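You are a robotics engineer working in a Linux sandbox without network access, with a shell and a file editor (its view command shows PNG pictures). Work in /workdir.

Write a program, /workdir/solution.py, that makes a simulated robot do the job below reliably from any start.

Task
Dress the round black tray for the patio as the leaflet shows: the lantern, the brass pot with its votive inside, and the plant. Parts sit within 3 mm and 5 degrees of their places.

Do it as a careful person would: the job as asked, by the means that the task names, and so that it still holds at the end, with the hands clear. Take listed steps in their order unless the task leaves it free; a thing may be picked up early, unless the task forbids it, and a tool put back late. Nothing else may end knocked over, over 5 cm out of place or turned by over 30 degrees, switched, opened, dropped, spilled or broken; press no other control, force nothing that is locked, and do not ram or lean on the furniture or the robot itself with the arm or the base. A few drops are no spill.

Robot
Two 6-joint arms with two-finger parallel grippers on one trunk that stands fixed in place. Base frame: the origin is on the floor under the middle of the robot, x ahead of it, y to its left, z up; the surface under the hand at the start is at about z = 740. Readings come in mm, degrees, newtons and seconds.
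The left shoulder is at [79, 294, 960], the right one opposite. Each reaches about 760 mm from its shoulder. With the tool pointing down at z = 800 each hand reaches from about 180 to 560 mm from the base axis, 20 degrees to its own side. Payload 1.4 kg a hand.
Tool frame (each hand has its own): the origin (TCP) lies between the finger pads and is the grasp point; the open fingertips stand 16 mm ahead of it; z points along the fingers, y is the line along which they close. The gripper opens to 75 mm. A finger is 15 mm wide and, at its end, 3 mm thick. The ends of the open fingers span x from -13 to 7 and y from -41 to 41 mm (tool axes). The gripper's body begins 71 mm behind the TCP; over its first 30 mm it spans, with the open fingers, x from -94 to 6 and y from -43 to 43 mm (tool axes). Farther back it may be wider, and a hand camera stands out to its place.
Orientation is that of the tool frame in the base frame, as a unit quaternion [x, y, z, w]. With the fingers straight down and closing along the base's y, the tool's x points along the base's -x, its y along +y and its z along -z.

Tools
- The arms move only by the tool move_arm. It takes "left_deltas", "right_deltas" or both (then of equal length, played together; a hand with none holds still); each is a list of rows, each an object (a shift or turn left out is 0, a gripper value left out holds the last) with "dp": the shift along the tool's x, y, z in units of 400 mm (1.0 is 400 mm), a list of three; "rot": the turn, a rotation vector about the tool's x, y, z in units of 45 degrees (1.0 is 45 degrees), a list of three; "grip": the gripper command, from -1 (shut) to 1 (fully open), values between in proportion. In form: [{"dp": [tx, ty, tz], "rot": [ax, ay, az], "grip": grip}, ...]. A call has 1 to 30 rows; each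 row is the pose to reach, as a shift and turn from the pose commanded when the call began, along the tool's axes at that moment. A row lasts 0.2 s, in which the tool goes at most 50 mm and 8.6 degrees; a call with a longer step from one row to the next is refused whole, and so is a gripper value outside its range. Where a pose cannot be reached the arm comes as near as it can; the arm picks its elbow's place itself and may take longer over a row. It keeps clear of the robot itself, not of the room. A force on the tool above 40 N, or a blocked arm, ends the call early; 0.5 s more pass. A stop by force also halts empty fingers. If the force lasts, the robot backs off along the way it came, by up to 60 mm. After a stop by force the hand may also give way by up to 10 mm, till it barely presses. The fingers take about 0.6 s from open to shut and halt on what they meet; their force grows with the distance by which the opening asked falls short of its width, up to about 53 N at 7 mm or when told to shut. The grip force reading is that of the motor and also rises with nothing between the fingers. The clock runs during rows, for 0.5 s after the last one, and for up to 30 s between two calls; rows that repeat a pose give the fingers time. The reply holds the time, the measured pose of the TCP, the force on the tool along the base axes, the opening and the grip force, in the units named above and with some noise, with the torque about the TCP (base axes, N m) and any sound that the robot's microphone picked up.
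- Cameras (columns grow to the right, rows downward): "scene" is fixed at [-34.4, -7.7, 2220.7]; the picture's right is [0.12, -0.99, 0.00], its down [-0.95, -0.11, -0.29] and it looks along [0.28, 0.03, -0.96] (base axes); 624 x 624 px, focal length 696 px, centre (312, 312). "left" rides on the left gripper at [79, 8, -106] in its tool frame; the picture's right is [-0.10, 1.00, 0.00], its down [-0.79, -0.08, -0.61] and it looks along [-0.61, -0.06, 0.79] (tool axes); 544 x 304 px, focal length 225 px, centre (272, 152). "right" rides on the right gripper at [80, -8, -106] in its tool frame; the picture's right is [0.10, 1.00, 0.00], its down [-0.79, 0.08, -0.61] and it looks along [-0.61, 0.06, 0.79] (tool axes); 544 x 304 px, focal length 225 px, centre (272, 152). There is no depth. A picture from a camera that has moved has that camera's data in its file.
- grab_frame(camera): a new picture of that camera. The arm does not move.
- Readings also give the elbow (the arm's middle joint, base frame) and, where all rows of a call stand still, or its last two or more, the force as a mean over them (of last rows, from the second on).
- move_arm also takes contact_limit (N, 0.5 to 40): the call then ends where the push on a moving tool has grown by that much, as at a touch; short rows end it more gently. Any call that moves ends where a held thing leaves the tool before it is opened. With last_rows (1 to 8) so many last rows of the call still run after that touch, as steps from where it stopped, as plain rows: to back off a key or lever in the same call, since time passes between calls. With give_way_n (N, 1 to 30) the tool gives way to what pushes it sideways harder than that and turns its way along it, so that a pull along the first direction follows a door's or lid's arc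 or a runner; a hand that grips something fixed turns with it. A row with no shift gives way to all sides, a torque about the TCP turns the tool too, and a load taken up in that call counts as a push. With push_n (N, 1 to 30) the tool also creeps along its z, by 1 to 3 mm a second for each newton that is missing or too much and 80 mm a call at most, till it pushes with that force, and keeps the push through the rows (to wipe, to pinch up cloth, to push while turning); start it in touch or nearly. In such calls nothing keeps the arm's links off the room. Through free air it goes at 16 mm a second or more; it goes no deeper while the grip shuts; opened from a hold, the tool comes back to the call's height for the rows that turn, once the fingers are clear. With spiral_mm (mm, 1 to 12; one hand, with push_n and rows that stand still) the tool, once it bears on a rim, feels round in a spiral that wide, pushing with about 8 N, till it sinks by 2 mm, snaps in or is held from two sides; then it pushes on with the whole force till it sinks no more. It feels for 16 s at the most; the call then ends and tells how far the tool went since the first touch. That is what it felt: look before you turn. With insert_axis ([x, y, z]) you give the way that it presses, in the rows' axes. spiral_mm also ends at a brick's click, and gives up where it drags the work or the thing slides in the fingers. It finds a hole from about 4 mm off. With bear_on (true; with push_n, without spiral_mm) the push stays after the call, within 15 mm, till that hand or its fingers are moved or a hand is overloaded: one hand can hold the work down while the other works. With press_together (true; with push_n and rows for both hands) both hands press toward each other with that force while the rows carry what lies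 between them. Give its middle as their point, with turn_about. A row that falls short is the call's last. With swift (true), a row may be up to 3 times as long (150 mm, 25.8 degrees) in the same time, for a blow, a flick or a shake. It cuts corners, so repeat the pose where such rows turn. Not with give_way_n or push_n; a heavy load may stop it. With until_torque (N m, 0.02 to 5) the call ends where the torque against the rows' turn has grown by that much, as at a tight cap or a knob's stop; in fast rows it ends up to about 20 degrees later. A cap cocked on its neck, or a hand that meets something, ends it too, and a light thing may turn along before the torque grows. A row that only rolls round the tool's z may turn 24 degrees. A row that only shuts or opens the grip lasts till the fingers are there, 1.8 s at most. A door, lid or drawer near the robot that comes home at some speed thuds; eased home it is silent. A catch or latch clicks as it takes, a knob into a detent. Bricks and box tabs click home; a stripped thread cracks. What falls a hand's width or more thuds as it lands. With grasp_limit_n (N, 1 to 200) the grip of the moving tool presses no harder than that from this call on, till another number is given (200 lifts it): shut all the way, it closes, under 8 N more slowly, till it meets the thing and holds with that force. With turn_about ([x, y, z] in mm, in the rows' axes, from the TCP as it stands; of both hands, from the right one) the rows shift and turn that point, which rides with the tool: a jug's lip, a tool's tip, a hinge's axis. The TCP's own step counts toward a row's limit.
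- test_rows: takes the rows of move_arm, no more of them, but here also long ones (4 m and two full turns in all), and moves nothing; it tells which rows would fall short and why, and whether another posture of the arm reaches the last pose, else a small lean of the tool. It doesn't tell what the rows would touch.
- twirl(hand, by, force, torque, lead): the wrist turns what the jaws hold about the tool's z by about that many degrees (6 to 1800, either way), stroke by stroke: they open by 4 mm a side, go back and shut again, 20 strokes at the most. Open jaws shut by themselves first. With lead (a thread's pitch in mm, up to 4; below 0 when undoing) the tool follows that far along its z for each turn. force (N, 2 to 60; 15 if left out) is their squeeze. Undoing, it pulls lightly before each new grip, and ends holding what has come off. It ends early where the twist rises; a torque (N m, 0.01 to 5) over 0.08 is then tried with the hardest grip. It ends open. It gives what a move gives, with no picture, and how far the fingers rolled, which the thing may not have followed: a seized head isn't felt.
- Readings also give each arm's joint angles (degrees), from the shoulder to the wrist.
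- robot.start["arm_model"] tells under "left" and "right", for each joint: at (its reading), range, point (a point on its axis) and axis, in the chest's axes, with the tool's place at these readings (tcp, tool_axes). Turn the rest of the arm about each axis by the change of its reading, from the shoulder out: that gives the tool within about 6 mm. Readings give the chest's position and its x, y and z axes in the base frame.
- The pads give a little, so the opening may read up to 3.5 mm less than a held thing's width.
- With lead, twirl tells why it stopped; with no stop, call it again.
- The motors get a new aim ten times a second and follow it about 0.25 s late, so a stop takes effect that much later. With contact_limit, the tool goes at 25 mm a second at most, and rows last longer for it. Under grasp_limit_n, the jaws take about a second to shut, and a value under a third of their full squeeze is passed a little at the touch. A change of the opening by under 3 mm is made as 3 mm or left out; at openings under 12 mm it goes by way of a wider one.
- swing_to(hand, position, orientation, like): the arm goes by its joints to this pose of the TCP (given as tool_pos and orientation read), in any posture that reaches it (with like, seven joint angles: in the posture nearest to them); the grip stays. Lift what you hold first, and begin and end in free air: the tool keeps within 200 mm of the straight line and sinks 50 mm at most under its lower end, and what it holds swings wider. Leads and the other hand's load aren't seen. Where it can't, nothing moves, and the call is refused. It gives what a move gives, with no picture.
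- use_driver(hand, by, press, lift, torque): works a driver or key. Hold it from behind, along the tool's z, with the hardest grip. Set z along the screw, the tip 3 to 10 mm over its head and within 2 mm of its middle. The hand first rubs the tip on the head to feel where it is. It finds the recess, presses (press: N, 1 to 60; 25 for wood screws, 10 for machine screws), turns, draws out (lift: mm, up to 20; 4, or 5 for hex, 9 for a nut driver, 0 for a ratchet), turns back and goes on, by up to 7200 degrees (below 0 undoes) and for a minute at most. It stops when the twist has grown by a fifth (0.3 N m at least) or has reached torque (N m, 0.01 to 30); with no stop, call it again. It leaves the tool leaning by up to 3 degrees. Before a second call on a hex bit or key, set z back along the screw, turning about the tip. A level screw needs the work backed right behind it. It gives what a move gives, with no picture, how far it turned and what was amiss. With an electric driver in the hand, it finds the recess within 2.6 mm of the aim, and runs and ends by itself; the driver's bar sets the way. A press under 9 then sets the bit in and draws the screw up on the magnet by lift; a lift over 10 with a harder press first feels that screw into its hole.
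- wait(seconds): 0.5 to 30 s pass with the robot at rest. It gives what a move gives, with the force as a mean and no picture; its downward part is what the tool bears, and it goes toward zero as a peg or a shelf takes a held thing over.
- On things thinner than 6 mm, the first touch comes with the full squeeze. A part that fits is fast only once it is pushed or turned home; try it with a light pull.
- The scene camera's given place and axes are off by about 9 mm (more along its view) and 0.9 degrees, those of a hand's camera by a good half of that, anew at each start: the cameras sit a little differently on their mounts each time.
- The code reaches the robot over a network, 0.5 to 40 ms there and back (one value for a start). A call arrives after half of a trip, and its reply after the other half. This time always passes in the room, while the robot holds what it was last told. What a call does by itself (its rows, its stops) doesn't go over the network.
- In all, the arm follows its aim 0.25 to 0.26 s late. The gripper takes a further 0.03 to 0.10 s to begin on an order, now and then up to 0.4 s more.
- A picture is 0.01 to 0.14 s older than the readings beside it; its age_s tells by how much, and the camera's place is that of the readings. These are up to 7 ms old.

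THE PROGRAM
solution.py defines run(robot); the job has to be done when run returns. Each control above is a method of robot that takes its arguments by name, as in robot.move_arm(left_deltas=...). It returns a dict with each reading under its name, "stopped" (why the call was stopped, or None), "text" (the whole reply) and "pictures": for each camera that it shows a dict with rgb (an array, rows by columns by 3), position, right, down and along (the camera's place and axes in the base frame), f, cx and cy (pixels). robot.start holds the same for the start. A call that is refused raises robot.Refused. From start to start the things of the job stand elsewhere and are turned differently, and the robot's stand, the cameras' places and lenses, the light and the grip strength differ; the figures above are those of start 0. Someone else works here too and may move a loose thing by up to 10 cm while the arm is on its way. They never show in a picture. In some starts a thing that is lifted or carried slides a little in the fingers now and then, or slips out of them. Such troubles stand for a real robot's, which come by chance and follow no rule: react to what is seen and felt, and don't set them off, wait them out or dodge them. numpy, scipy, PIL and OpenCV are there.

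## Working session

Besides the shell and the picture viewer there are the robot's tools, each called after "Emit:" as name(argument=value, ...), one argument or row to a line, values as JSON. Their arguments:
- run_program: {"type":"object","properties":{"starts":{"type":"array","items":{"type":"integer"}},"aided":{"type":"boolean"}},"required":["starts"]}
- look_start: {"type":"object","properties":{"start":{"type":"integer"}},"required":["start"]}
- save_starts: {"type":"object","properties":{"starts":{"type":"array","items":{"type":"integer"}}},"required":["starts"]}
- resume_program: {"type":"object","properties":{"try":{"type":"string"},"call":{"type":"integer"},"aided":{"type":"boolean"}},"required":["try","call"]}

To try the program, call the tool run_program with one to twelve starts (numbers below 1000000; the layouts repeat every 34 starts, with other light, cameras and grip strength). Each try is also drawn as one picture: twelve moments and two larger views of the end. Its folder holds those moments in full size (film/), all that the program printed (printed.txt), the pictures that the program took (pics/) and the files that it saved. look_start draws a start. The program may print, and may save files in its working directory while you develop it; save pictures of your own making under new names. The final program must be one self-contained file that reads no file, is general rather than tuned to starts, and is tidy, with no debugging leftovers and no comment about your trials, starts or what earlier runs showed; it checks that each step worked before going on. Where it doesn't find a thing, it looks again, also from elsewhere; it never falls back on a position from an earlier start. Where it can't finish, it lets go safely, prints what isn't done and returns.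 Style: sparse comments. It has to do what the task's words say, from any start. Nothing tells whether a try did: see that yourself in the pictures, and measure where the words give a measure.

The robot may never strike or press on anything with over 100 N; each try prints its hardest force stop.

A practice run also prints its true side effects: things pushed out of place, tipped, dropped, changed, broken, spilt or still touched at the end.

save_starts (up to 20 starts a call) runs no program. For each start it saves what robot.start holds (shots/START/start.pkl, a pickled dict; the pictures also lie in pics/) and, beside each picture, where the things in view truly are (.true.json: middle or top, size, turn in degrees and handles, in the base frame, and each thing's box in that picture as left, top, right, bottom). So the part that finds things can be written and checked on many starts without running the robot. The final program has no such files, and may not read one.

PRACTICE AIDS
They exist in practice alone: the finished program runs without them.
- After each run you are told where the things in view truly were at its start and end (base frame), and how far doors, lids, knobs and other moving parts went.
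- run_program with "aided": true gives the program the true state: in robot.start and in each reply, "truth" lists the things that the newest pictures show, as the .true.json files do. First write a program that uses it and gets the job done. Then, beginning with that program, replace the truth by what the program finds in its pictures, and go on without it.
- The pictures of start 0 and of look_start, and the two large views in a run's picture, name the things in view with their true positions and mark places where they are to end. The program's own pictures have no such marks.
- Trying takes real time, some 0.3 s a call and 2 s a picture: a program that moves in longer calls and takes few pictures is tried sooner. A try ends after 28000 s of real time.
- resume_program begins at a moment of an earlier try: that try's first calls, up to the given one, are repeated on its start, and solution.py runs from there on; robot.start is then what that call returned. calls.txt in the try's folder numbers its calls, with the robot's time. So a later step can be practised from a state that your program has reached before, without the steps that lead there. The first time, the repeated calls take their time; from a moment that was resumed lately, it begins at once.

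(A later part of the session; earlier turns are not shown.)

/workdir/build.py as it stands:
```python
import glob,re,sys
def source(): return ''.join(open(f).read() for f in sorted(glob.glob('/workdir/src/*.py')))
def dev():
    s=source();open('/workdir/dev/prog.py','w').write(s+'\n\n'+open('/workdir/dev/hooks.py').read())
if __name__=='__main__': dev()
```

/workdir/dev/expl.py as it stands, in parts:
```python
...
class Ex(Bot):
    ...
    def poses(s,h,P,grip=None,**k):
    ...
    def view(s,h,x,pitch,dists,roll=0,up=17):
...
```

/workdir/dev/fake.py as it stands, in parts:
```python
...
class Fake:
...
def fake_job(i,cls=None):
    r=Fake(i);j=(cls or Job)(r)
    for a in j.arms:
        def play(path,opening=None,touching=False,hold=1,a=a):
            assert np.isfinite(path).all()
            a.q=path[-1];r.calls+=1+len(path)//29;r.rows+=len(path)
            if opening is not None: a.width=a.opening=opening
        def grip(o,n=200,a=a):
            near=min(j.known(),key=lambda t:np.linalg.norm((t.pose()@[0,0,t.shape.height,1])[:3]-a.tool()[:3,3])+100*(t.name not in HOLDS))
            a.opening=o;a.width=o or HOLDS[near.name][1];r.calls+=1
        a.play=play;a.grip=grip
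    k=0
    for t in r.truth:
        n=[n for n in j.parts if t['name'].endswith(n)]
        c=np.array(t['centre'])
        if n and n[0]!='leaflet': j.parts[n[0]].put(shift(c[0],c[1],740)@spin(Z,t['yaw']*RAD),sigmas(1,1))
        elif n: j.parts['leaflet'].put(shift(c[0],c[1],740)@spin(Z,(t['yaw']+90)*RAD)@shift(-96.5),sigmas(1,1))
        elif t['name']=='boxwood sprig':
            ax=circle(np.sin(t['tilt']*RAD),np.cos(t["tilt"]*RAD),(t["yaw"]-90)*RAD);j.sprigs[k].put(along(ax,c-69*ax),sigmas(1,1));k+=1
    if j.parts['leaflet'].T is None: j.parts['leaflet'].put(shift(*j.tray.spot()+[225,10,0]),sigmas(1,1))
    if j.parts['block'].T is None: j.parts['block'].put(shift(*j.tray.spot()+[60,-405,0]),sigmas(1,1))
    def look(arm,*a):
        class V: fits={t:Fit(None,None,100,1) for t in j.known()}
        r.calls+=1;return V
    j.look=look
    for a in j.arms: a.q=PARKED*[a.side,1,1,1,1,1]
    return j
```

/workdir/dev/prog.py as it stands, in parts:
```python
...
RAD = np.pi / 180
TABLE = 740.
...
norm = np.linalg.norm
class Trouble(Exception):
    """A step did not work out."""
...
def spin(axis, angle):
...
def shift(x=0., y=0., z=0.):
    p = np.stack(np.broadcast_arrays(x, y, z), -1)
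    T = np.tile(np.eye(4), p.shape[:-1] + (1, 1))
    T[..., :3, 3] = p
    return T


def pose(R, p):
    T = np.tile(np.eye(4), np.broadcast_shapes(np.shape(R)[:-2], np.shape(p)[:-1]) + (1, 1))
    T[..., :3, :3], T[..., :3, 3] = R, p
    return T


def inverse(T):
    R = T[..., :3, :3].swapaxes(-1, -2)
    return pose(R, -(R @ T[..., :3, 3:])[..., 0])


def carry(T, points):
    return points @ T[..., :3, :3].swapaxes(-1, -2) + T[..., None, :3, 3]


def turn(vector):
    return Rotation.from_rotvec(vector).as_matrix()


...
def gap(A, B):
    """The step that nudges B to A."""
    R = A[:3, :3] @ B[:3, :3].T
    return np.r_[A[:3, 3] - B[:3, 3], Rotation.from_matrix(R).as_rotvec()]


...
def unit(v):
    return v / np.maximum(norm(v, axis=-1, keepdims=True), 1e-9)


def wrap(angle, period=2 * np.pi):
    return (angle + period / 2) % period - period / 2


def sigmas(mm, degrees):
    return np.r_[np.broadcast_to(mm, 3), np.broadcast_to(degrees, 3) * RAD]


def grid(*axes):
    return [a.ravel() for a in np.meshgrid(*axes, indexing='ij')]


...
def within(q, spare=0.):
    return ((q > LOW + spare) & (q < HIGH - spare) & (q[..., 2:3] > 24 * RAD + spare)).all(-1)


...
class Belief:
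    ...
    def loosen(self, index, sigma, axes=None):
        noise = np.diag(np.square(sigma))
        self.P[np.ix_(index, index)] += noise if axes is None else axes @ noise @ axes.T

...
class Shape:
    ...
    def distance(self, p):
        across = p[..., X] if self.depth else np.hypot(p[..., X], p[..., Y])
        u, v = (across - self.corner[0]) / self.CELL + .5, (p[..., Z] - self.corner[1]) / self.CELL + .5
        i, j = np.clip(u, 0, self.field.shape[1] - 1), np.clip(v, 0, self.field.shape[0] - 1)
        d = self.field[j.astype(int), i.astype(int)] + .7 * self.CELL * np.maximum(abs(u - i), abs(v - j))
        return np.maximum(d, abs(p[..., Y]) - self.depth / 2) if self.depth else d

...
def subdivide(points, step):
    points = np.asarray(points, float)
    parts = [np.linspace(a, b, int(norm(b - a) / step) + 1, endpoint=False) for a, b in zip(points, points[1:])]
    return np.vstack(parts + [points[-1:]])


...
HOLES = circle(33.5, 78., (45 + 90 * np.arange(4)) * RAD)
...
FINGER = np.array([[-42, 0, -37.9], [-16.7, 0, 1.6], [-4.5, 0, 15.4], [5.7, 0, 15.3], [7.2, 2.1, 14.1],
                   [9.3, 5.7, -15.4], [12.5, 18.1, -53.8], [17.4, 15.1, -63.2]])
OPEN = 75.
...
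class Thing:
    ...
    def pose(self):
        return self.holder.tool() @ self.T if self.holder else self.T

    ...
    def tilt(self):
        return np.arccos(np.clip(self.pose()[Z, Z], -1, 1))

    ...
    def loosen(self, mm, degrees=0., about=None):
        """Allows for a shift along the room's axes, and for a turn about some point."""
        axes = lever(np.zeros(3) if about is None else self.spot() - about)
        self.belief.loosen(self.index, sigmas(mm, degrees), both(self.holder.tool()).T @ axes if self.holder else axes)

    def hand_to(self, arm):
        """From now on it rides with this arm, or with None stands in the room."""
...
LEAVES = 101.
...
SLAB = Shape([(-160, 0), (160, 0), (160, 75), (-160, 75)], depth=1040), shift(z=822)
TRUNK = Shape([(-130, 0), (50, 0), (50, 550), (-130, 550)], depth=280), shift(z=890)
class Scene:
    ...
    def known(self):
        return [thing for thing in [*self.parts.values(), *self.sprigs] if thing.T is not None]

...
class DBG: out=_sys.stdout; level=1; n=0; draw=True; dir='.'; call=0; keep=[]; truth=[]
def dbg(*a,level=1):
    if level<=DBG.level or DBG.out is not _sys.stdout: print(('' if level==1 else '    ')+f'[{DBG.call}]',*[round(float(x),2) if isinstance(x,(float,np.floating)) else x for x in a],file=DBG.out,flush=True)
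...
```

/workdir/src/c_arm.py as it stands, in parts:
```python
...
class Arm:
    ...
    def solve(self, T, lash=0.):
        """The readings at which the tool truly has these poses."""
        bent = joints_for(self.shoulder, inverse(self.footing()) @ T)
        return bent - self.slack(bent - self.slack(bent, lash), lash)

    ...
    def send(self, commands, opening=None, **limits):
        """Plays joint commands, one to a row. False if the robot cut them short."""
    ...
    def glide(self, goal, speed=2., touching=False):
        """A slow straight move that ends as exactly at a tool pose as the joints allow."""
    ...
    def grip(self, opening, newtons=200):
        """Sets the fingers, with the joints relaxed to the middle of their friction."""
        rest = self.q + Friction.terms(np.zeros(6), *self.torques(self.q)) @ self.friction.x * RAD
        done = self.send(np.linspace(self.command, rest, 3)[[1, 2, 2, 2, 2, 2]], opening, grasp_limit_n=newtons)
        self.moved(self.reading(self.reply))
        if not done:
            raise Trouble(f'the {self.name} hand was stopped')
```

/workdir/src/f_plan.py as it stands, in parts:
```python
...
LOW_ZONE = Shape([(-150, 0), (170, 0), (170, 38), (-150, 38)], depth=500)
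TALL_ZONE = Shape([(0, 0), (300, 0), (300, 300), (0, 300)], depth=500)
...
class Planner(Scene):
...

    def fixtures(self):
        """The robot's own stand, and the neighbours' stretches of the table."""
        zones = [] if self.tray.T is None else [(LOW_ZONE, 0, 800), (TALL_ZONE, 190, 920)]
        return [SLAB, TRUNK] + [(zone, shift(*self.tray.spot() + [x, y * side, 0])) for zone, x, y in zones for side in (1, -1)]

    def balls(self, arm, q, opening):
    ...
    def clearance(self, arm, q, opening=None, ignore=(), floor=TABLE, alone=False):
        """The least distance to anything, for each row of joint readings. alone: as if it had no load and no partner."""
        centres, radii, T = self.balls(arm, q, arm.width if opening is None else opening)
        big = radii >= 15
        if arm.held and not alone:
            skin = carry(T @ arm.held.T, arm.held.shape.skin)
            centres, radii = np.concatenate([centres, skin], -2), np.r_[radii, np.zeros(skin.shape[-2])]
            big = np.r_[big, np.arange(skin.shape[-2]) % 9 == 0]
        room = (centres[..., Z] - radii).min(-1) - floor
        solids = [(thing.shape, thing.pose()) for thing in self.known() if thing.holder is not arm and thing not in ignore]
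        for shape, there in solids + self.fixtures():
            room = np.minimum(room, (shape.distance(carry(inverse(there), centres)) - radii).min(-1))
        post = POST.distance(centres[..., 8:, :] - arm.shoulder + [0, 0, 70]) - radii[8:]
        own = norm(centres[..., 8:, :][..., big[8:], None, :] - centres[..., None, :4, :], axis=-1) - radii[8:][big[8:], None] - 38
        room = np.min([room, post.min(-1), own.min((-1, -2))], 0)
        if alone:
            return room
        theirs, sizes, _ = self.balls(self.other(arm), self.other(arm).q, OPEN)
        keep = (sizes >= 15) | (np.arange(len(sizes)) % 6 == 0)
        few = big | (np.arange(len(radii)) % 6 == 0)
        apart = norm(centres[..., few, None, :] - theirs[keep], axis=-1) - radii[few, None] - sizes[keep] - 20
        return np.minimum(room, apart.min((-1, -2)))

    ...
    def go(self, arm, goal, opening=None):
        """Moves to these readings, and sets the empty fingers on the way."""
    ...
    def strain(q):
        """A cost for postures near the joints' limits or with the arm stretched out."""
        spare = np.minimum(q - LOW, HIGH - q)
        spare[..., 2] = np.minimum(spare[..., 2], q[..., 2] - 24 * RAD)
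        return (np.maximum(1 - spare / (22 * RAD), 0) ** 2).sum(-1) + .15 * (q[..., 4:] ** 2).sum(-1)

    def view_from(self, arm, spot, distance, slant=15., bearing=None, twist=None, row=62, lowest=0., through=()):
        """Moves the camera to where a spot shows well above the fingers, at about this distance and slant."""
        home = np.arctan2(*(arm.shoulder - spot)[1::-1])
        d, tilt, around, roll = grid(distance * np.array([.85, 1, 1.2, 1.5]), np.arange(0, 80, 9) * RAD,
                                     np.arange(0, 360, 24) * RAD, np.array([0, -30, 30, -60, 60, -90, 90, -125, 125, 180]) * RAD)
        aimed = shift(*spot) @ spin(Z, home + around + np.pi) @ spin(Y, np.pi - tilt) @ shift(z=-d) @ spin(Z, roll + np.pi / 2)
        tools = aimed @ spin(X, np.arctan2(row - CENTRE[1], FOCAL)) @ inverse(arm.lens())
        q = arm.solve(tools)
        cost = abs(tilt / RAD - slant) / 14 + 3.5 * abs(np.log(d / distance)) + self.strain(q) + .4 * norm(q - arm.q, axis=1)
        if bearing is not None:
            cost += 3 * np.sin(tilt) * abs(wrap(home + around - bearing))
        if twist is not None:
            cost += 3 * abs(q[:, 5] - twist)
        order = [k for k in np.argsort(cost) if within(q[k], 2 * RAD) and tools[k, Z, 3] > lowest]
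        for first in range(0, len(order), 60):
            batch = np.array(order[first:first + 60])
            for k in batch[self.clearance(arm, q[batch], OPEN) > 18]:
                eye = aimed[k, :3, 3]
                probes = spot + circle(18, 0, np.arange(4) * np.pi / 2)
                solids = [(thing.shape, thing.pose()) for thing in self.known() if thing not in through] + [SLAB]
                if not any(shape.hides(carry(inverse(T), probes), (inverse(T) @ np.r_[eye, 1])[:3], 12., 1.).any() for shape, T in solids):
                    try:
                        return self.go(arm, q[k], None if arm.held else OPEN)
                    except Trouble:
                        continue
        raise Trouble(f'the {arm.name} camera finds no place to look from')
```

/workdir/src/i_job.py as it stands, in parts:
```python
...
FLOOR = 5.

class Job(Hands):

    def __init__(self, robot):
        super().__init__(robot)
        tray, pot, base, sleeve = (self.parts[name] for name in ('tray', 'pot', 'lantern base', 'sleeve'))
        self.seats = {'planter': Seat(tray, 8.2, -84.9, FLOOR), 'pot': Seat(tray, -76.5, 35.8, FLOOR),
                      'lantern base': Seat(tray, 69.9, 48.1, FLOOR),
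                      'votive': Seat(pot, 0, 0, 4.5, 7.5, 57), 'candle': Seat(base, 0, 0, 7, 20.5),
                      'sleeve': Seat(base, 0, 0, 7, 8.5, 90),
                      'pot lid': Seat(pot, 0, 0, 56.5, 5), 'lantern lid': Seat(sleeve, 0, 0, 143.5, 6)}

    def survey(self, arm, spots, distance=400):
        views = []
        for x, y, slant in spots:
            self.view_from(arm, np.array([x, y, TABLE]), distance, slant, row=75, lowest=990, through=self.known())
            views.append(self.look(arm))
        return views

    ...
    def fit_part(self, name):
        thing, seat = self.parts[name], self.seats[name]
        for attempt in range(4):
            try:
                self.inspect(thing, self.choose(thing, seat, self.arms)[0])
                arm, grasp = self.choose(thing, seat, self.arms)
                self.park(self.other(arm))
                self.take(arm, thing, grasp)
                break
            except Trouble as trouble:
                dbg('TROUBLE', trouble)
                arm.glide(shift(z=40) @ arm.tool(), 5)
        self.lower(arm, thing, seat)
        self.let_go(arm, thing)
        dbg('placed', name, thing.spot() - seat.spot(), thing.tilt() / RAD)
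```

View /workdir/pics/a.png

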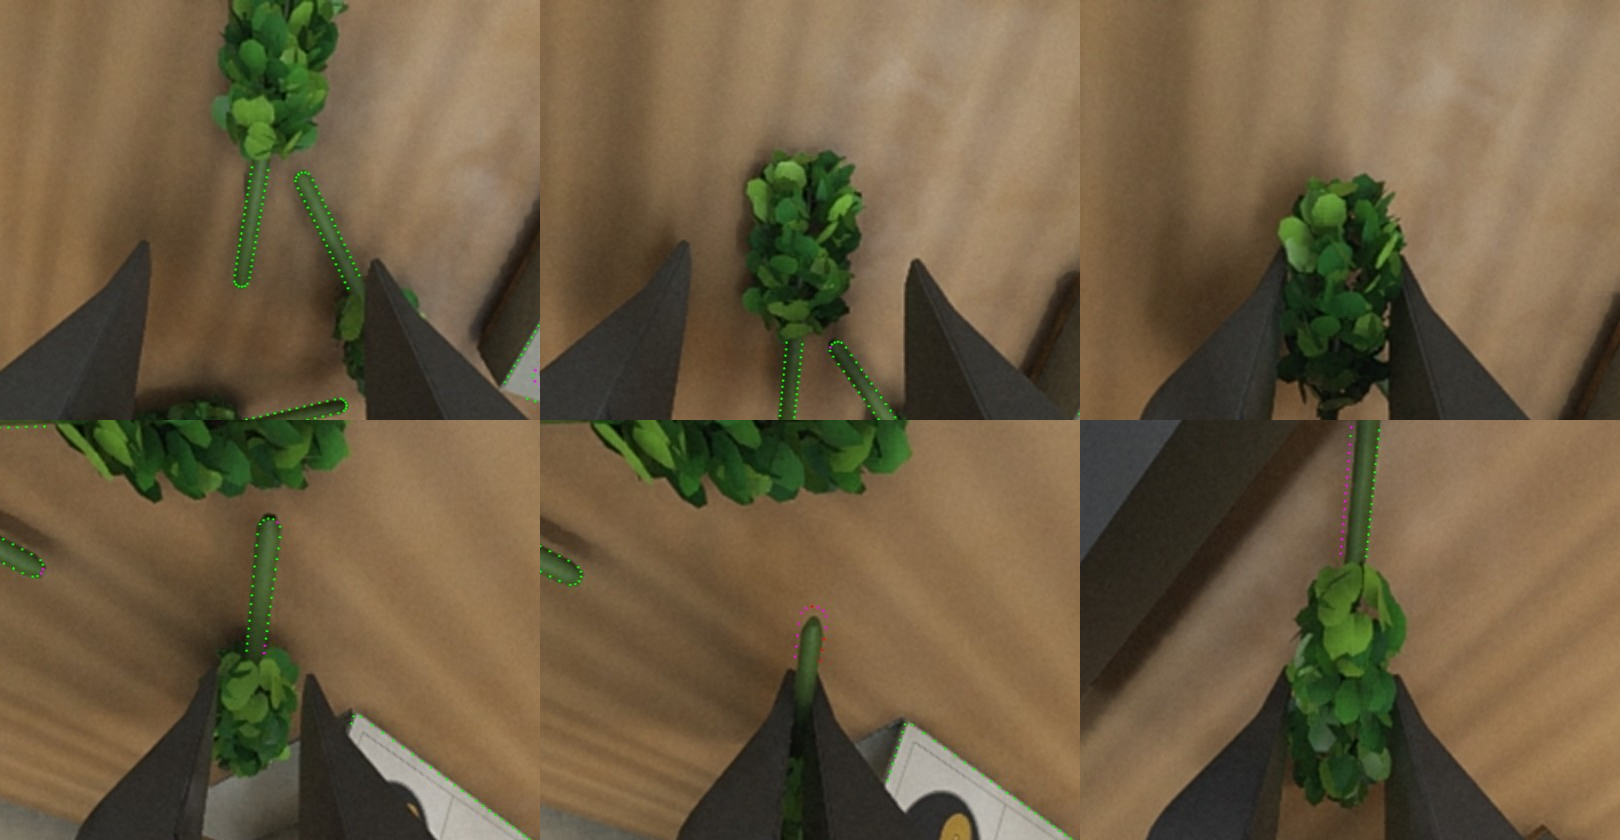

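```bash
cd /workdir
cat > src/g_hands.py <<'E'


# ---------------------------------------------------------------- handling

AROUND = spin(Z, np.arange(0, 360, 10) * RAD)


class Hold:
    """A way to hold a thing: tool poses in its frame, each with a cost, to be turned about its axis."""

    def __init__(self, grasps, width, depth, newtons, least=None, spare=26):
        self.grasps, self.width, self.depth, self.newtons = grasps, width, depth, newtons
        self.least, self.opening = least or max(width - 6, 1), min(width + spare, OPEN)


def upright_hold(wall, width, tips, top, newtons):
    """By a wall of this radius, or with 0 across the middle, from the height of the tips up to the top."""
    grasps = []
    for pitch, side in itertools.product(np.array([-15, 0, 8, 16, 24, 32, 40, 48]) * RAD, (1, -1) if wall else (0,)):
        T = spin(Y, np.pi - pitch)
        pad = carry(T, subdivide(FINGER[:7] * [1, 0, 1], 1))
        lift = tips - pad[:, Z].min()
        inside = pad[pad[:, Z] + lift < top, X]
        middle = (inside.min() + inside.max()) / 2 if wall else carry(T, np.array([[-1., 0, 7]]))[0, X]
        across = side * (wall - np.ptp(inside) ** 2 / 16 / wall) if wall else 0
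        grasps.append((shift(-middle, across, lift) @ T, ((pitch - 13 * RAD) / (30 * RAD)) ** 2))
    return Hold(grasps, width, top - tips, newtons)


def sprig_grasp(height, slant, deep=6):
    return shift(z=height) @ spin(Y, np.pi - slant * RAD) @ shift(1, 0, -deep)


HOLDS = {'planter': upright_hold(53.7, 5.2, 80.5, 97, 200), 'pot': upright_hold(50.5, 4, 38, 61.5, 200),
         'sleeve': upright_hold(51.1, 5.8, 124, 149.5, 200), 'lantern base': upright_hold(0, 56.4, 10.5, 27.5, 35),
         'votive': upright_hold(0, 40, 21, 43.5, 20), 'candle': upright_hold(0, 46, 52, 90, 25),
         'pot lid': upright_hold(0, 16, 29, 44.5, 35), 'lantern lid': upright_hold(0, 22, 27.5, 42.5, 35),
         'sprig': Hold([(sprig_grasp(70 + slant / 3, slant), (slant - 48) / 16) for slant in (48, 55, 62, 69, 76)], 42, 34, 8, 27, 22)}
BY_LEAVES = Hold([(sprig_grasp(100, slant), abs(abs(slant) - 90) / 40) for slant in (50, 70, 90, 110, 130)], 42, 34, 8, 27, 22)
BY_STEM = Hold([(sprig_grasp(height, slant, 8), 1 + abs(slant - 90) / 40)
                for height, slant in ((14, 55), (22, 72), (32, 90), (42, 108), (46, 125))], 7, 16, 15, 2, 22)


class Seat:
    """Where a part belongs: on its host, so far down inside a rim, and to be brought in from so high."""

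    def __init__(self, host, offset, depth=0., clear=0.):
        self.host, self.offset, self.depth, self.hover = host, np.r_[offset, 1], depth, max(clear + 12, depth + 30)

    def spot(self):
        return (self.host.pose() @ self.offset)[:3]


class Hands(Planner):
    """Picking parts up and setting them down."""

    @staticmethod
    def sighted(view, thing):
        fit = view.fits.get(thing)
        return bool(fit and fit.match > .5)

    @staticmethod
    def backed(tools, way):
        """Tool poses drawn back this far, as near to straight up as the plane of the fingers allows."""
        across = tools[..., :3, 1]
        return pose(tools[..., :3, :3], tools[..., :3, 3] + way * unit([0, 0, 1] - across * across[..., 2:]))

    def stand_cost(self, arm, tools, rise, opening, thing):
        """How awkward it is to come down to each of these tool poses."""
        q = arm.solve(self.backed(tools, np.array([0, rise / 2, rise])[:, None, None]))
        cost = np.where(within(q, 2 * RAD).all(0) & (tools[:, Z, Z] < .1), self.strain(q[0]) + .3 * self.strain(q[2]), np.inf)
        for k in np.array_split(np.flatnonzero(np.isfinite(cost)), np.isfinite(cost).sum() // 40 + 1):
            if len(k):
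                room = self.clearance(arm, q[:, k], opening, [thing], TABLE, True).min(0)
                cost[k] += np.where(room > 1.5, np.maximum(1 - room / 20, 0) ** 2 * 5, np.inf)
        return cost

    def take_cost(self, arm, thing, hold, grasp):
        return self.stand_cost(arm, thing.pose() @ AROUND @ grasp, hold.depth + 25, hold.opening, thing)

    def seat_cost(self, arm, thing, seat, grasp):
        hold = HOLDS[thing.name]
        tools = shift(*seat.spot() + [0, 0, 10 * (thing.name == 'sprig')]) @ AROUND @ grasp
        return tools, self.stand_cost(arm, tools, max(seat.hover, hold.depth + 12), hold.width + 10, thing)

    def choose(self, thing, seat, arms):
        """The cost, arm and grasp of the best way to take a thing that also suits its seat."""
        hold, options = HOLDS[thing.name], [(np.inf, None, None)]
        for arm, (grasp, dislike) in itertools.product(arms, hold.grasps):
            taking = self.take_cost(arm, thing, hold, grasp)
            if np.isfinite(taking).any():
                leaving = self.seat_cost(arm, thing, seat, grasp)[1]
                cost = taking + dislike + 1.5 * (np.tile(leaving.reshape(4, -1).min(0), 4) if thing is self.planter else leaving.min())
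                options.append((cost.min(), arm, AROUND[cost.argmin()] @ grasp))
        cost, arm, grasp = min(options, key=lambda option: option[0])
        dbg('choose', thing.name, arm and arm.name, cost, 'pitch', arm and np.arccos(-grasp[2, 2]) / RAD)
        return cost, arm, grasp

    def take(self, arm, thing, hold, grasp):
        start = thing.pose()
        self.go(arm, arm.solve(self.backed(start @ grasp, hold.depth + 25)), hold.opening)
        for way in (hold.depth + 4, 0):
            if not self.sighted(self.look(arm, thing), thing) or norm(thing.spot() - start[:3, 3]) > 20:
                raise Trouble(f'the {thing.name} is not where it was')
            arm.glide(self.backed(thing.pose() @ grasp, way), 3.)
        dbg('at grasp', gap(arm.tool(), thing.pose() @ grasp) / sigmas(1, 1))
        arm.grip(0, hold.newtons)
        dbg('gripped', thing.name, arm.width)
        if not hold.least < arm.width < hold.width + 9:
            raise Trouble(f'the {thing.name} is not in the fingers')
        thing.loosen((2, 2, .7), (1.5, 1.5, 3), arm.tool()[:3, 3])
        self.look(arm, thing)
        thing.hand_to(arm)
        arm.glide(shift(z=45 if thing.name == 'sprig' else 20) @ arm.tool(), 3., touching=True)
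        thing.loosen(.6, 2, arm.tool()[:3, 3])
        self.look(arm, thing)
        dbg('lifted', thing.name, arm.width, gap(thing.T, inverse(grasp)) / sigmas(1, 1))

    def aim(self, arm, tool, spot):
        """The tool pose near this one in which the held thing stands upright on a spot."""
        now = tool @ arm.held.T
        R = turn(np.cross(now[:3, 2], [0, 0, 1])) @ now[:3, :3]
        if arm.held is self.planter:
            R = turn([0, 0, -wrap(np.arctan2(R[1, 0], R[0, 0]), np.pi / 2)]) @ R
        return pose(R, spot) @ inverse(arm.held.T)

    def approach(self, arm, thing, seat):
        """The best tool pose for setting the held thing down."""
        tools, cost = self.seat_cost(arm, thing, seat, inverse(thing.T))
        cost += .1 * np.nan_to_num(abs(arm.solve(tools) - arm.q)[:, 5])
        if thing is self.planter:
            cost[np.arange(len(cost)) % 9 > 0] = np.inf
        if not np.isfinite(cost).any():
            raise Trouble(f'the {thing.name} cannot be brought to its place')
        return tools[cost.argmin()]

    def lower(self, arm, thing, seat):
        """Brings the held part down on its seat, looking on the way."""
        tool = self.approach(arm, thing, seat)
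        self.go(arm, arm.solve(shift(z=seat.hover) @ tool))
        thing.loosen(.3, .7, arm.tool()[:3, 3])
        for height in (seat.depth + 14, seat.depth + 4, -1):
            self.look(arm, seat.host, thing)
            dbg('over', thing.name, thing.spot() - seat.spot(), thing.tilt() / RAD)
            arm.glide(self.aim(arm, tool, seat.spot() + [0, 0, height]), 1.2, touching=height < 0)
        thing.loosen(.3, .7, arm.tool()[:3, 3])
        self.look(arm, seat.host, thing)
        dbg('down', thing.name, thing.spot() - seat.spot(), thing.tilt() / RAD)

    def let_go(self, arm, thing, hold):
        thing.hand_to(None)
        arm.grip(min(hold.width + 12, OPEN))
        thing.loosen(1.5, 1.5)
        arm.glide(self.backed(arm.tool(), hold.depth + 12), 4.)
        self.look(arm, thing)
E
cat > src/h_sprigs.py <<'E'


# ---------------------------------------------------------------- sprigs

SPRIG_DEPTH = 34.


class Gardener(Hands):
    """Sprigs are planted with a slanted grip on their leaves, while the other hand watches."""

    def holes(self, arm):
        """The planter's holes as seats, the farthest from an arm first."""
        seats = [Seat(self.planter, hole - [0, 0, SPRIG_DEPTH], SPRIG_DEPTH, SPRIG_DEPTH + 22) for hole in HOLES]
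        return sorted(seats, key=lambda seat: -norm(seat.spot() - arm.shoulder))

    def beds(self, arm, sprig):
        """Free places on the table from which a sprig is easily taken for planting, with their costs."""
        x, y, heading = grid(np.arange(-80, 200, 40.), np.arange(-450, -190, 40.), np.arange(0, 360, 30) * RAD)
        beds = shift(*(self.tray.spot() + np.c_[x, y, 22.5 + 0 * x]).T) @ spin(Z, heading) @ spin(Y, np.pi / 2) @ shift(z=-LEAVES)
        skin = carry(beds, sprig.shape.skin)
        room = np.min([shape.distance(carry(inverse(T), skin)).min(1) for shape, T in self.solids([sprig])], 0)
        beds, room = beds[room > 12], room[room > 12]
        cost = self.stand_cost(arm, beds @ HOLDS['sprig'].grasps[1][0], 60, OPEN, sprig) + 3 * np.maximum(1 - room / 50, 0)
        best = np.argsort(cost)[:min(25, np.isfinite(cost).sum())]
        return beds[best], cost[best]

    def rearrangement(self, arm, sprig):
        """The cost, hold, grasp and final tool pose of the best way to lay a sprig out better."""
        beds, bed_cost = self.beds(arm, sprig)
        options = [(np.inf, None, None, None)]
        for hold in (BY_LEAVES, BY_STEM) if len(beds) else ():
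            for grasp, dislike in hold.grasps:
                taking = self.take_cost(arm, sprig, hold, grasp)
                if np.isfinite(taking).any():
                    tools = beds @ grasp
                    leaving = self.stand_cost(arm, tools, hold.depth + 20, hold.width + 14, sprig) + bed_cost
                    options.append((taking.min() + leaving.min() + dislike, hold, AROUND[taking.argmin()] @ grasp, tools[leaving.argmin()]))
        return min(options, key=lambda option: option[0])

    def lay_down(self, arm, sprig, hold, tool):
        self.go(arm, arm.solve(shift(z=25) @ tool))
        middle = (tool @ sprig.T @ [0, 0, LEAVES, 1])[:3]
        arm.glide(shift(z=TABLE + 22 - middle[Z]) @ tool, 2., touching=True)
        self.let_go(arm, sprig, hold)
        sprig.loosen((8, 8, 1), (1, 1, 3))
E
python - <<'E'
s=open('src/f_plan.py').read()
s=s.replace('''    def fixtures(self):
        """The robot's own stand, and the neighbours' stretches of the table."""
        zones = [] if self.tray.T is None else [(LOW_ZONE, 0, 800), (TALL_ZONE, 190, 920)]
        return [SLAB, TRUNK] + [(zone, shift(*self.tray.spot() + [x, y * side, 0])) for zone, x, y in zones for side in (1, -1)]
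''','''    def solids(self, ignore=()):
        """The things, the robot's own stand and the neighbours' stretches of the table."""
        zones = [] if self.tray.T is None else [(LOW_ZONE, 0, 800), (TALL_ZONE, 190, 920)]
        return ([(thing.shape, thing.pose()) for thing in self.known() if thing not in ignore] + [SLAB, TRUNK]
                + [(zone, shift(*self.tray.spot() + [x, y * side, 0])) for zone, x, y in zones for side in (1, -1)])
''')
s=s.replace("""        solids = [(thing.shape, thing.pose()) for thing in self.known() if thing.holder is not arm and thing not in ignore]
        for shape, there in solids + self.fixtures():""","""        for shape, there in self.solids([arm.held, *ignore]):""")
s=s.replace("""                solids = [(thing.shape, thing.pose()) for thing in self.known() if thing not in through] + [SLAB]
""","").replace(".any() for shape, T in solids):",".any() for shape, T in self.solids(through)):")
s=s.replace("room = (centres[..., Z] - radii).min(-1) - floor","room = (centres[..., Z] - radii).min(-1) - floor\n        room = np.where(room > 0, room * (1 + 2 * alone), room)")
open('src/f_plan.py','w').write(s)
s=open('src/i_job.py').read()
s=s.replace("class Job(Hands)","class Job(Gardener)")
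a=s.index("        self.seats =");b=s.index("    def survey")
s=s[:a]+"""        self.seats = {'planter': Seat(tray, (8.2, -84.9, FLOOR)), 'pot': Seat(tray, (-76.5, 35.8, FLOOR)),
                      'lantern base': Seat(tray, (69.9, 48.1, FLOOR)),
                      'votive': Seat(pot, (0, 0, 5), 7.5, 57), 'candle': Seat(base, (0, 0, 7), 20.5),
                      'sleeve': Seat(base, (0, 0, 7), 8.5, 90),
                      'pot lid': Seat(pot, (0, 0, 54.7), 7), 'lantern lid': Seat(sleeve, (0, 0, 142.7), 7)}

"""+s[b:]
s=s.replace("self.choose(thing, seat, self.arms)[0])","self.choose(thing, seat, self.arms)[1])").replace("arm, grasp = self.choose","_, arm, grasp = self.choose").replace("self.take(arm, thing, grasp)","self.take(arm, thing, HOLDS[name], grasp)").replace("self.let_go(arm, thing)","self.let_go(arm, thing, HOLDS[name])")
open('src/i_job.py','w').write(s)
s=open('src/c_arm.py').read()
s=s.replace("""        done = self.send(np.linspace(self.command, rest, 3)[[1, 2, 2, 2, 2, 2]], opening, grasp_limit_n=newtons)
""","""        done = self.send(np.linspace(self.command, rest, 3)[[1, 2, 2, 2, 2, 2]], opening, grasp_limit_n=newtons)
        for _ in range(8 * (opening == 0)):
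            before = self.width
            done = done and self.send(np.array([rest] * 3))
            if before - self.width < .4:
                break
""")
open('src/c_arm.py','w').write(s)
s=open('dev/fake.py').read()
s=s.replace("a.width=o or HOLDS[near.name][1]","a.width=o or j.cur.width").replace("    j.look=look","    j.look=look\n    tk=j.take\n    def take(arm,t,hold,g): j.cur=hold;tk(arm,t,hold,g)\n    j.take=take")
open('dev/fake.py','w').write(s)
E
cat > t19.py <<'E'
import sys,time;sys.path.insert(0,'/workdir/dev')
import build;build.dev()
from fake import *
DBG.level=0
for i in eval(sys.argv[1]):
    j=fake_job(i);t=time.time();o='';arm=j.right
    for n,s in j.seats.items(): j.parts[n].T=shift(*s.spot())
    todo=[s for s in j.sprigs if s.T is not None]
    for seat in j.holes(arm):
        opts=[(j.choose(s,seat,[arm]),s) for s in todo]
        (c,_,g),s=min(opts,key=lambda x:x[0][0])
        o+=f' | {np.isfinite([x[0][0] for x in opts]).sum()}/{len(todo)} '
        if not c<14:
            (c2,hold,g2,tool),s=min([(j.rearrangement(arm,s),s) for s in todo],key=lambda x:x[0][0])
            o+=f"R{'L' if hold is BY_LEAVES else 'S'}{c2:.0f} "
            if hold is None: o+=str(s.spot())+str(s.pose()[:3,2]);s.T=shift(*seat.spot());todo.remove(s);continue
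            try: j.take(arm,s,hold,g2);j.lay_down(arm,s,hold,tool)
            except Trouble as e: o+=str(e);s.hand_to(None)
            c,_,g=j.choose(s,seat,[arm])
        if g is not None:
            o+=f'b{np.arccos(-g[2,2])/RAD:.0f} c{c:.1f}'
            try:
                j.take(arm,s,HOLDS['sprig'],g);j.lower(arm,s,seat);j.let_go(arm,s,HOLDS['sprig'])
            except Trouble as e: o+=str(e);s.hand_to(None)
        else: o+='NOSEAT'
        s.T=shift(*seat.spot());todo.remove(s)
    print(i,round(time.time()-t),o,flush=True)
E
(timeout 570 python t19.py "range(0,17)" > /tmp/a.txt 2>&1 & timeout 570 python t19.py "range(17,34)" > /tmp/b.txt 2>&1; wait; cat /tmp/a.txt /tmp/b.txt)
```

```text
0 2  | 2/4 b55 c0.5 | 0/3 RL0 NOSEAT | 0/2 RS2 b55 c1.0 | 0/1 RSinf [ 576.79 -363.79  763.  ][-0.71  0.71  0.  ]
1 1  | 1/4 b76 c4.1 | 0/3 RS9 b69 c2.7 | 0/2 RSinf [ 604.83 -149.19  762.  ][-1.   -0.07  0.  ] | 0/1 RSinf [ 700.35 -518.86  762.  ][-0.64  0.77  0.  ]
2 1  | 1/4 b76 c4.5 | 0/3 RL0 b48 c0.8 | 0/2 RSinf [ 579.93 -451.63  762.  ][-0.69  0.72  0.  ] | 0/1 RSinf [ 597.99 -507.2   762.  ][-1.    0.02  0.  ]
3 2  | 0/4 RS2 b48 c0.5 | 0/3 RS2 b48 c2.7 | 0/2 RS2 b48 c0.9 | 0/1 RSinf [ 536.49 -420.41  762.  ][-0.99  0.12  0.  ]
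4 2  | 2/4 b48 c1.3 | 1/3 b76 c3.6 | 0/2 RS2 b55 c1.2 | 0/1 RS3 NOSEAT
5 2  | 1/4 b76 c2.9 | 0/3 RS1 b48 c2.5 | 0/2 RS3 b48 c0.7 | 0/1 RSinf [ 727.98 -293.15  762.  ][-0.93 -0.37  0.  ]
6 3  | 0/4 RL0 b48 c0.5 | 0/3 RL1 NOSEAT | 0/2 RS2 b48 c0.7 | 0/1 RSinf [ 265.54 -580.14  762.  ][-0.52  0.86  0.  ]
7 2  | 2/4 b76 c1.9 | 1/3 b76 c8.1no free way for the right arm | 0/2 RSinf [ 700.52 -162.56  762.  ][-0.85  0.53  0.  ] | 0/1 RSinf [ 662.86 -284.35  762.  ][-0.77  0.64  0.  ]
8 1  | 1/4 b76 c5.5 | 0/3 RSinf [ 576.48 -393.37  762.  ][-0.62  0.79  0.  ] | 0/2 RSinf [ 630.99 -253.17  763.  ][-0.96  0.29  0.  ] | 0/1 RSinf [ 458.33 -433.4   763.  ][-0.99 -0.14  0.  ]
9 1  | 1/4 b76 c2.0 | 0/3 RSinf [ 444.51 -436.65  762.  ][ 0.98 -0.21  0.  ] | 0/2 RSinf [ 717.48 -241.77  762.  ][ 0.22 -0.97  0.  ] | 0/1 RSinf [ 713.99 -271.17  762.  ][-0.96  0.29  0.  ]
10 2  | 1/4 b76 c2.7 | 0/3 RS3 b48 c0.5 | 0/2 RS4 b48 c0.9 | 0/1 RSinf [ 698.35 -247.86  762.  ][0.97 0.26 0.  ]
11 1  | 1/4 b55 c0.8 | 0/3 RS3 NOSEAT | 0/2 RSinf [ 794.52 -219.42  762.  ][-0.82 -0.57  0.  ] | 0/1 RSinf [ 585.79 -623.15  762.  ][-0.16  0.99  0.  ]
12 2  | 0/4 RS2 b48 c0.6 | 0/3 RS2 b48 c2.8 | 0/2 RSinf [ 762.98 -216.85  762.  ][-0.93  0.37  0.  ] | 0/1 RSinf [780.15 -84.21 762.  ][-0.99 -0.16  0.  ]
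13 2  | 1/4 b76 c2.8 | 0/3 RL2 the right arm cannot reach that farNOSEAT | 0/2 RS4 b62 c1.9 | 0/1 RSinf [ 477.6  -248.83  754.27][-0.89  0.27  0.36]
14 2  | 0/4 RS2 b55 c0.7 | 0/3 RS4 b48 c1.0 | 0/2 RSinf [ 716.61 -218.92  763.  ][0.47 0.88 0.  ] | 0/1 RSinf [ 766.45 -194.65  762.  ][-0.48 -0.87  0.  ]
15 1  | 0/4 RS2 b48 c0.2 | 0/3 RSinf [ 304.28 -512.17  762.  ][-0.74  0.67  0.  ] | 0/2 RSinf [ 554.56 -209.18  762.  ][-0.59 -0.81  0.  ] | 0/1 RSinf [ 480.33 -424.98  762.  ][-0.96 -0.28  0.  ]
16 1  | 2/4 b48 c1.2 | 1/3 b69 c4.9 | 0/2 RL2 b48 c0.6 | 0/1 RSinf [ 697.99 -464.8   762.  ][-1.   -0.02  0.  ]
17 1  | 1/4 b76 c2.4 | 0/3 RSinf [ 369.24 -240.54  762.  ][-0.95 -0.33  0.  ] | 0/2 RSinf [ 621.98 -192.85  762.  ][-0.93  0.37  0.  ] | 0/1 RSinf [ 542.96 -404.41  762.  ][-1.    0.03  0.  ]
18 2  | 1/4 b76 c2.5 | 0/3 RS5 b48 c0.6 | 0/2 RS6 b48 c0.8 | 0/1 RSinf [ 649.54 -302.84  763.  ][-0.91 -0.42  0.  ]
19 1  | 1/4 b48 c0.0 | 0/3 RS2 NOSEAT | 0/2 RSinf [ 565.5  -223.24  763.  ][-0.5  -0.87  0.  ] | 0/1 RSinf [ 502.83 -367.19  763.  ][-1.   -0.07  0.  ]
20 2  | 2/4 b76 c4.4 | 0/3 RS2 NOSEAT | 1/2 b62 c6.0 | 0/1 RSinf [ 619. -493.  762.][-1. -0.  0.]
21 3  | 1/4 b55 c5.6 | 0/3 RS2 b48 c1.3 | 0/2 RS2 b48 c0.6 | 0/1 RL4 NOSEAT
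22 1  | 1/4 b69 c1.5 | 0/3 RS2 NOSEAT | 0/2 RSinf [ 735.51 -205.96  762.  ][-0.92  0.39  0.  ] | 0/1 RSinf [ 514.74 -422.01  762.  ][-1.    0.09  0.  ]
23 3  | 0/4 RS3 b48 c0.4 | 0/3 RS3 b48 c0.7 | 0/2 RS3 b48 c0.8 | 0/1 RS5 NOSEAT
24 1  | 1/4 b76 c4.7 | 0/3 RSinf [ 460.83 -278.81  762.  ][-1.    0.07  0.  ] | 0/2 RSinf [ 696.82 -286.44  762.  ][-0.81 -0.59  0.  ] | 0/1 RSinf [ 445.33 -482.02  762.  ][-0.96  0.28  0.  ]
25 2  | 0/4 RL1 b55 c0.6 | 0/3 RS4 NOSEAT | 0/2 RSinf [ 663.02 -392.75  762.  ][-0.9  -0.44  0.  ] | 0/1 RSinf [ 560.62 -337.42  762.  ][-0.78  0.63  0.  ]
26 1  | 1/4 b76 c2.8 | 0/3 RSinf [ 740.76 -345.5   762.  ][-0.87  0.5   0.  ] | 0/2 RSinf [ 690.49 -453.35  762.  ][-0.98  0.21  0.  ] | 0/1 RSinf [ 494.02 -551.25  762.  ][-0.9   0.44  0.  ]
27 2  | 2/4 b48 c0.2 | 0/3 RL1 NOSEAT | 2/2 b55 c2.4 | 0/1 RL1 NOSEAT
28 1  | 1/4 b76 c4.5 | 0/3 RS4 NOSEAT | 0/2 RSinf [ 612.49 -347.41  763.  ][-0.99  0.12  0.  ] | 0/1 RSinf [ 410.33 -461.02  762.  ][-0.96  0.28  0.  ]
29 2  | 3/4 b48 c0.0 | 0/3 RL1 NOSEAT | 1/2 b62 c4.4 | 0/1 RSinf [ 333.84 -542.6   762.  ][-0.94  0.34  0.  ]
30 2  | 2/4 b48 c0.0 | 0/3 RL1 NOSEAT | 0/2 RS5 b55 c1.0 | 0/1 RSinf [ 696.11 -327.47  762.  ][-0.8 -0.6  0. ]
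31 2  | 1/4 b76 c3.4 | 0/3 RS2 NOSEAT | 0/2 RS6 b55 c0.9 | 0/1 RSinf [ 540.02 -377.05  763.  ][ 0.17 -0.98  0.  ]
32 1  | 2/4 b48 c1.2 | 1/3 b69 c2.3 | 0/2 RSinf [ 600.53 -524.11  763.  ][-0.6  0.8  0. ] | 0/1 RSinf [ 757.2  -308.42  762.  ][-0.83 -0.56  0.  ]
33 2  | 0/4 RL1 b48 c0.5 | 0/3 RS3 b48 c2.4 | 0/2 RS3 b48 c0.8 | 0/1 RSinf [673.93 -89.37 762.  ][-0.69 -0.72  0.  ]
```

```bash
cd /workdir && wc -l src/*.py dev/*.py && ls runs
```

```text
   195 src/a_geom.py
   181 src/b_shapes.py
   210 src/c_arm.py
   207 src/d_vision.py
   300 src/e_scene.py
   181 src/f_plan.py
   155 src/g_hands.py
    45 src/h_sprigs.py
    91 src/i_job.py
    59 dev/base.py
    54 dev/expl.py
    38 dev/fake.py
    98 dev/fit0.py
    57 dev/harness.py
    24 dev/hooks.py
    39 dev/kin.py
    19 dev/ov.py
  1591 dev/prog.py
  3544 total
003_start2
004_start0
005_start0
006_start0
006_start7
007_start2
008_start2
009_start7
010_start0
010_start13
010_start19
011_start0
012_start0
013_start0
```

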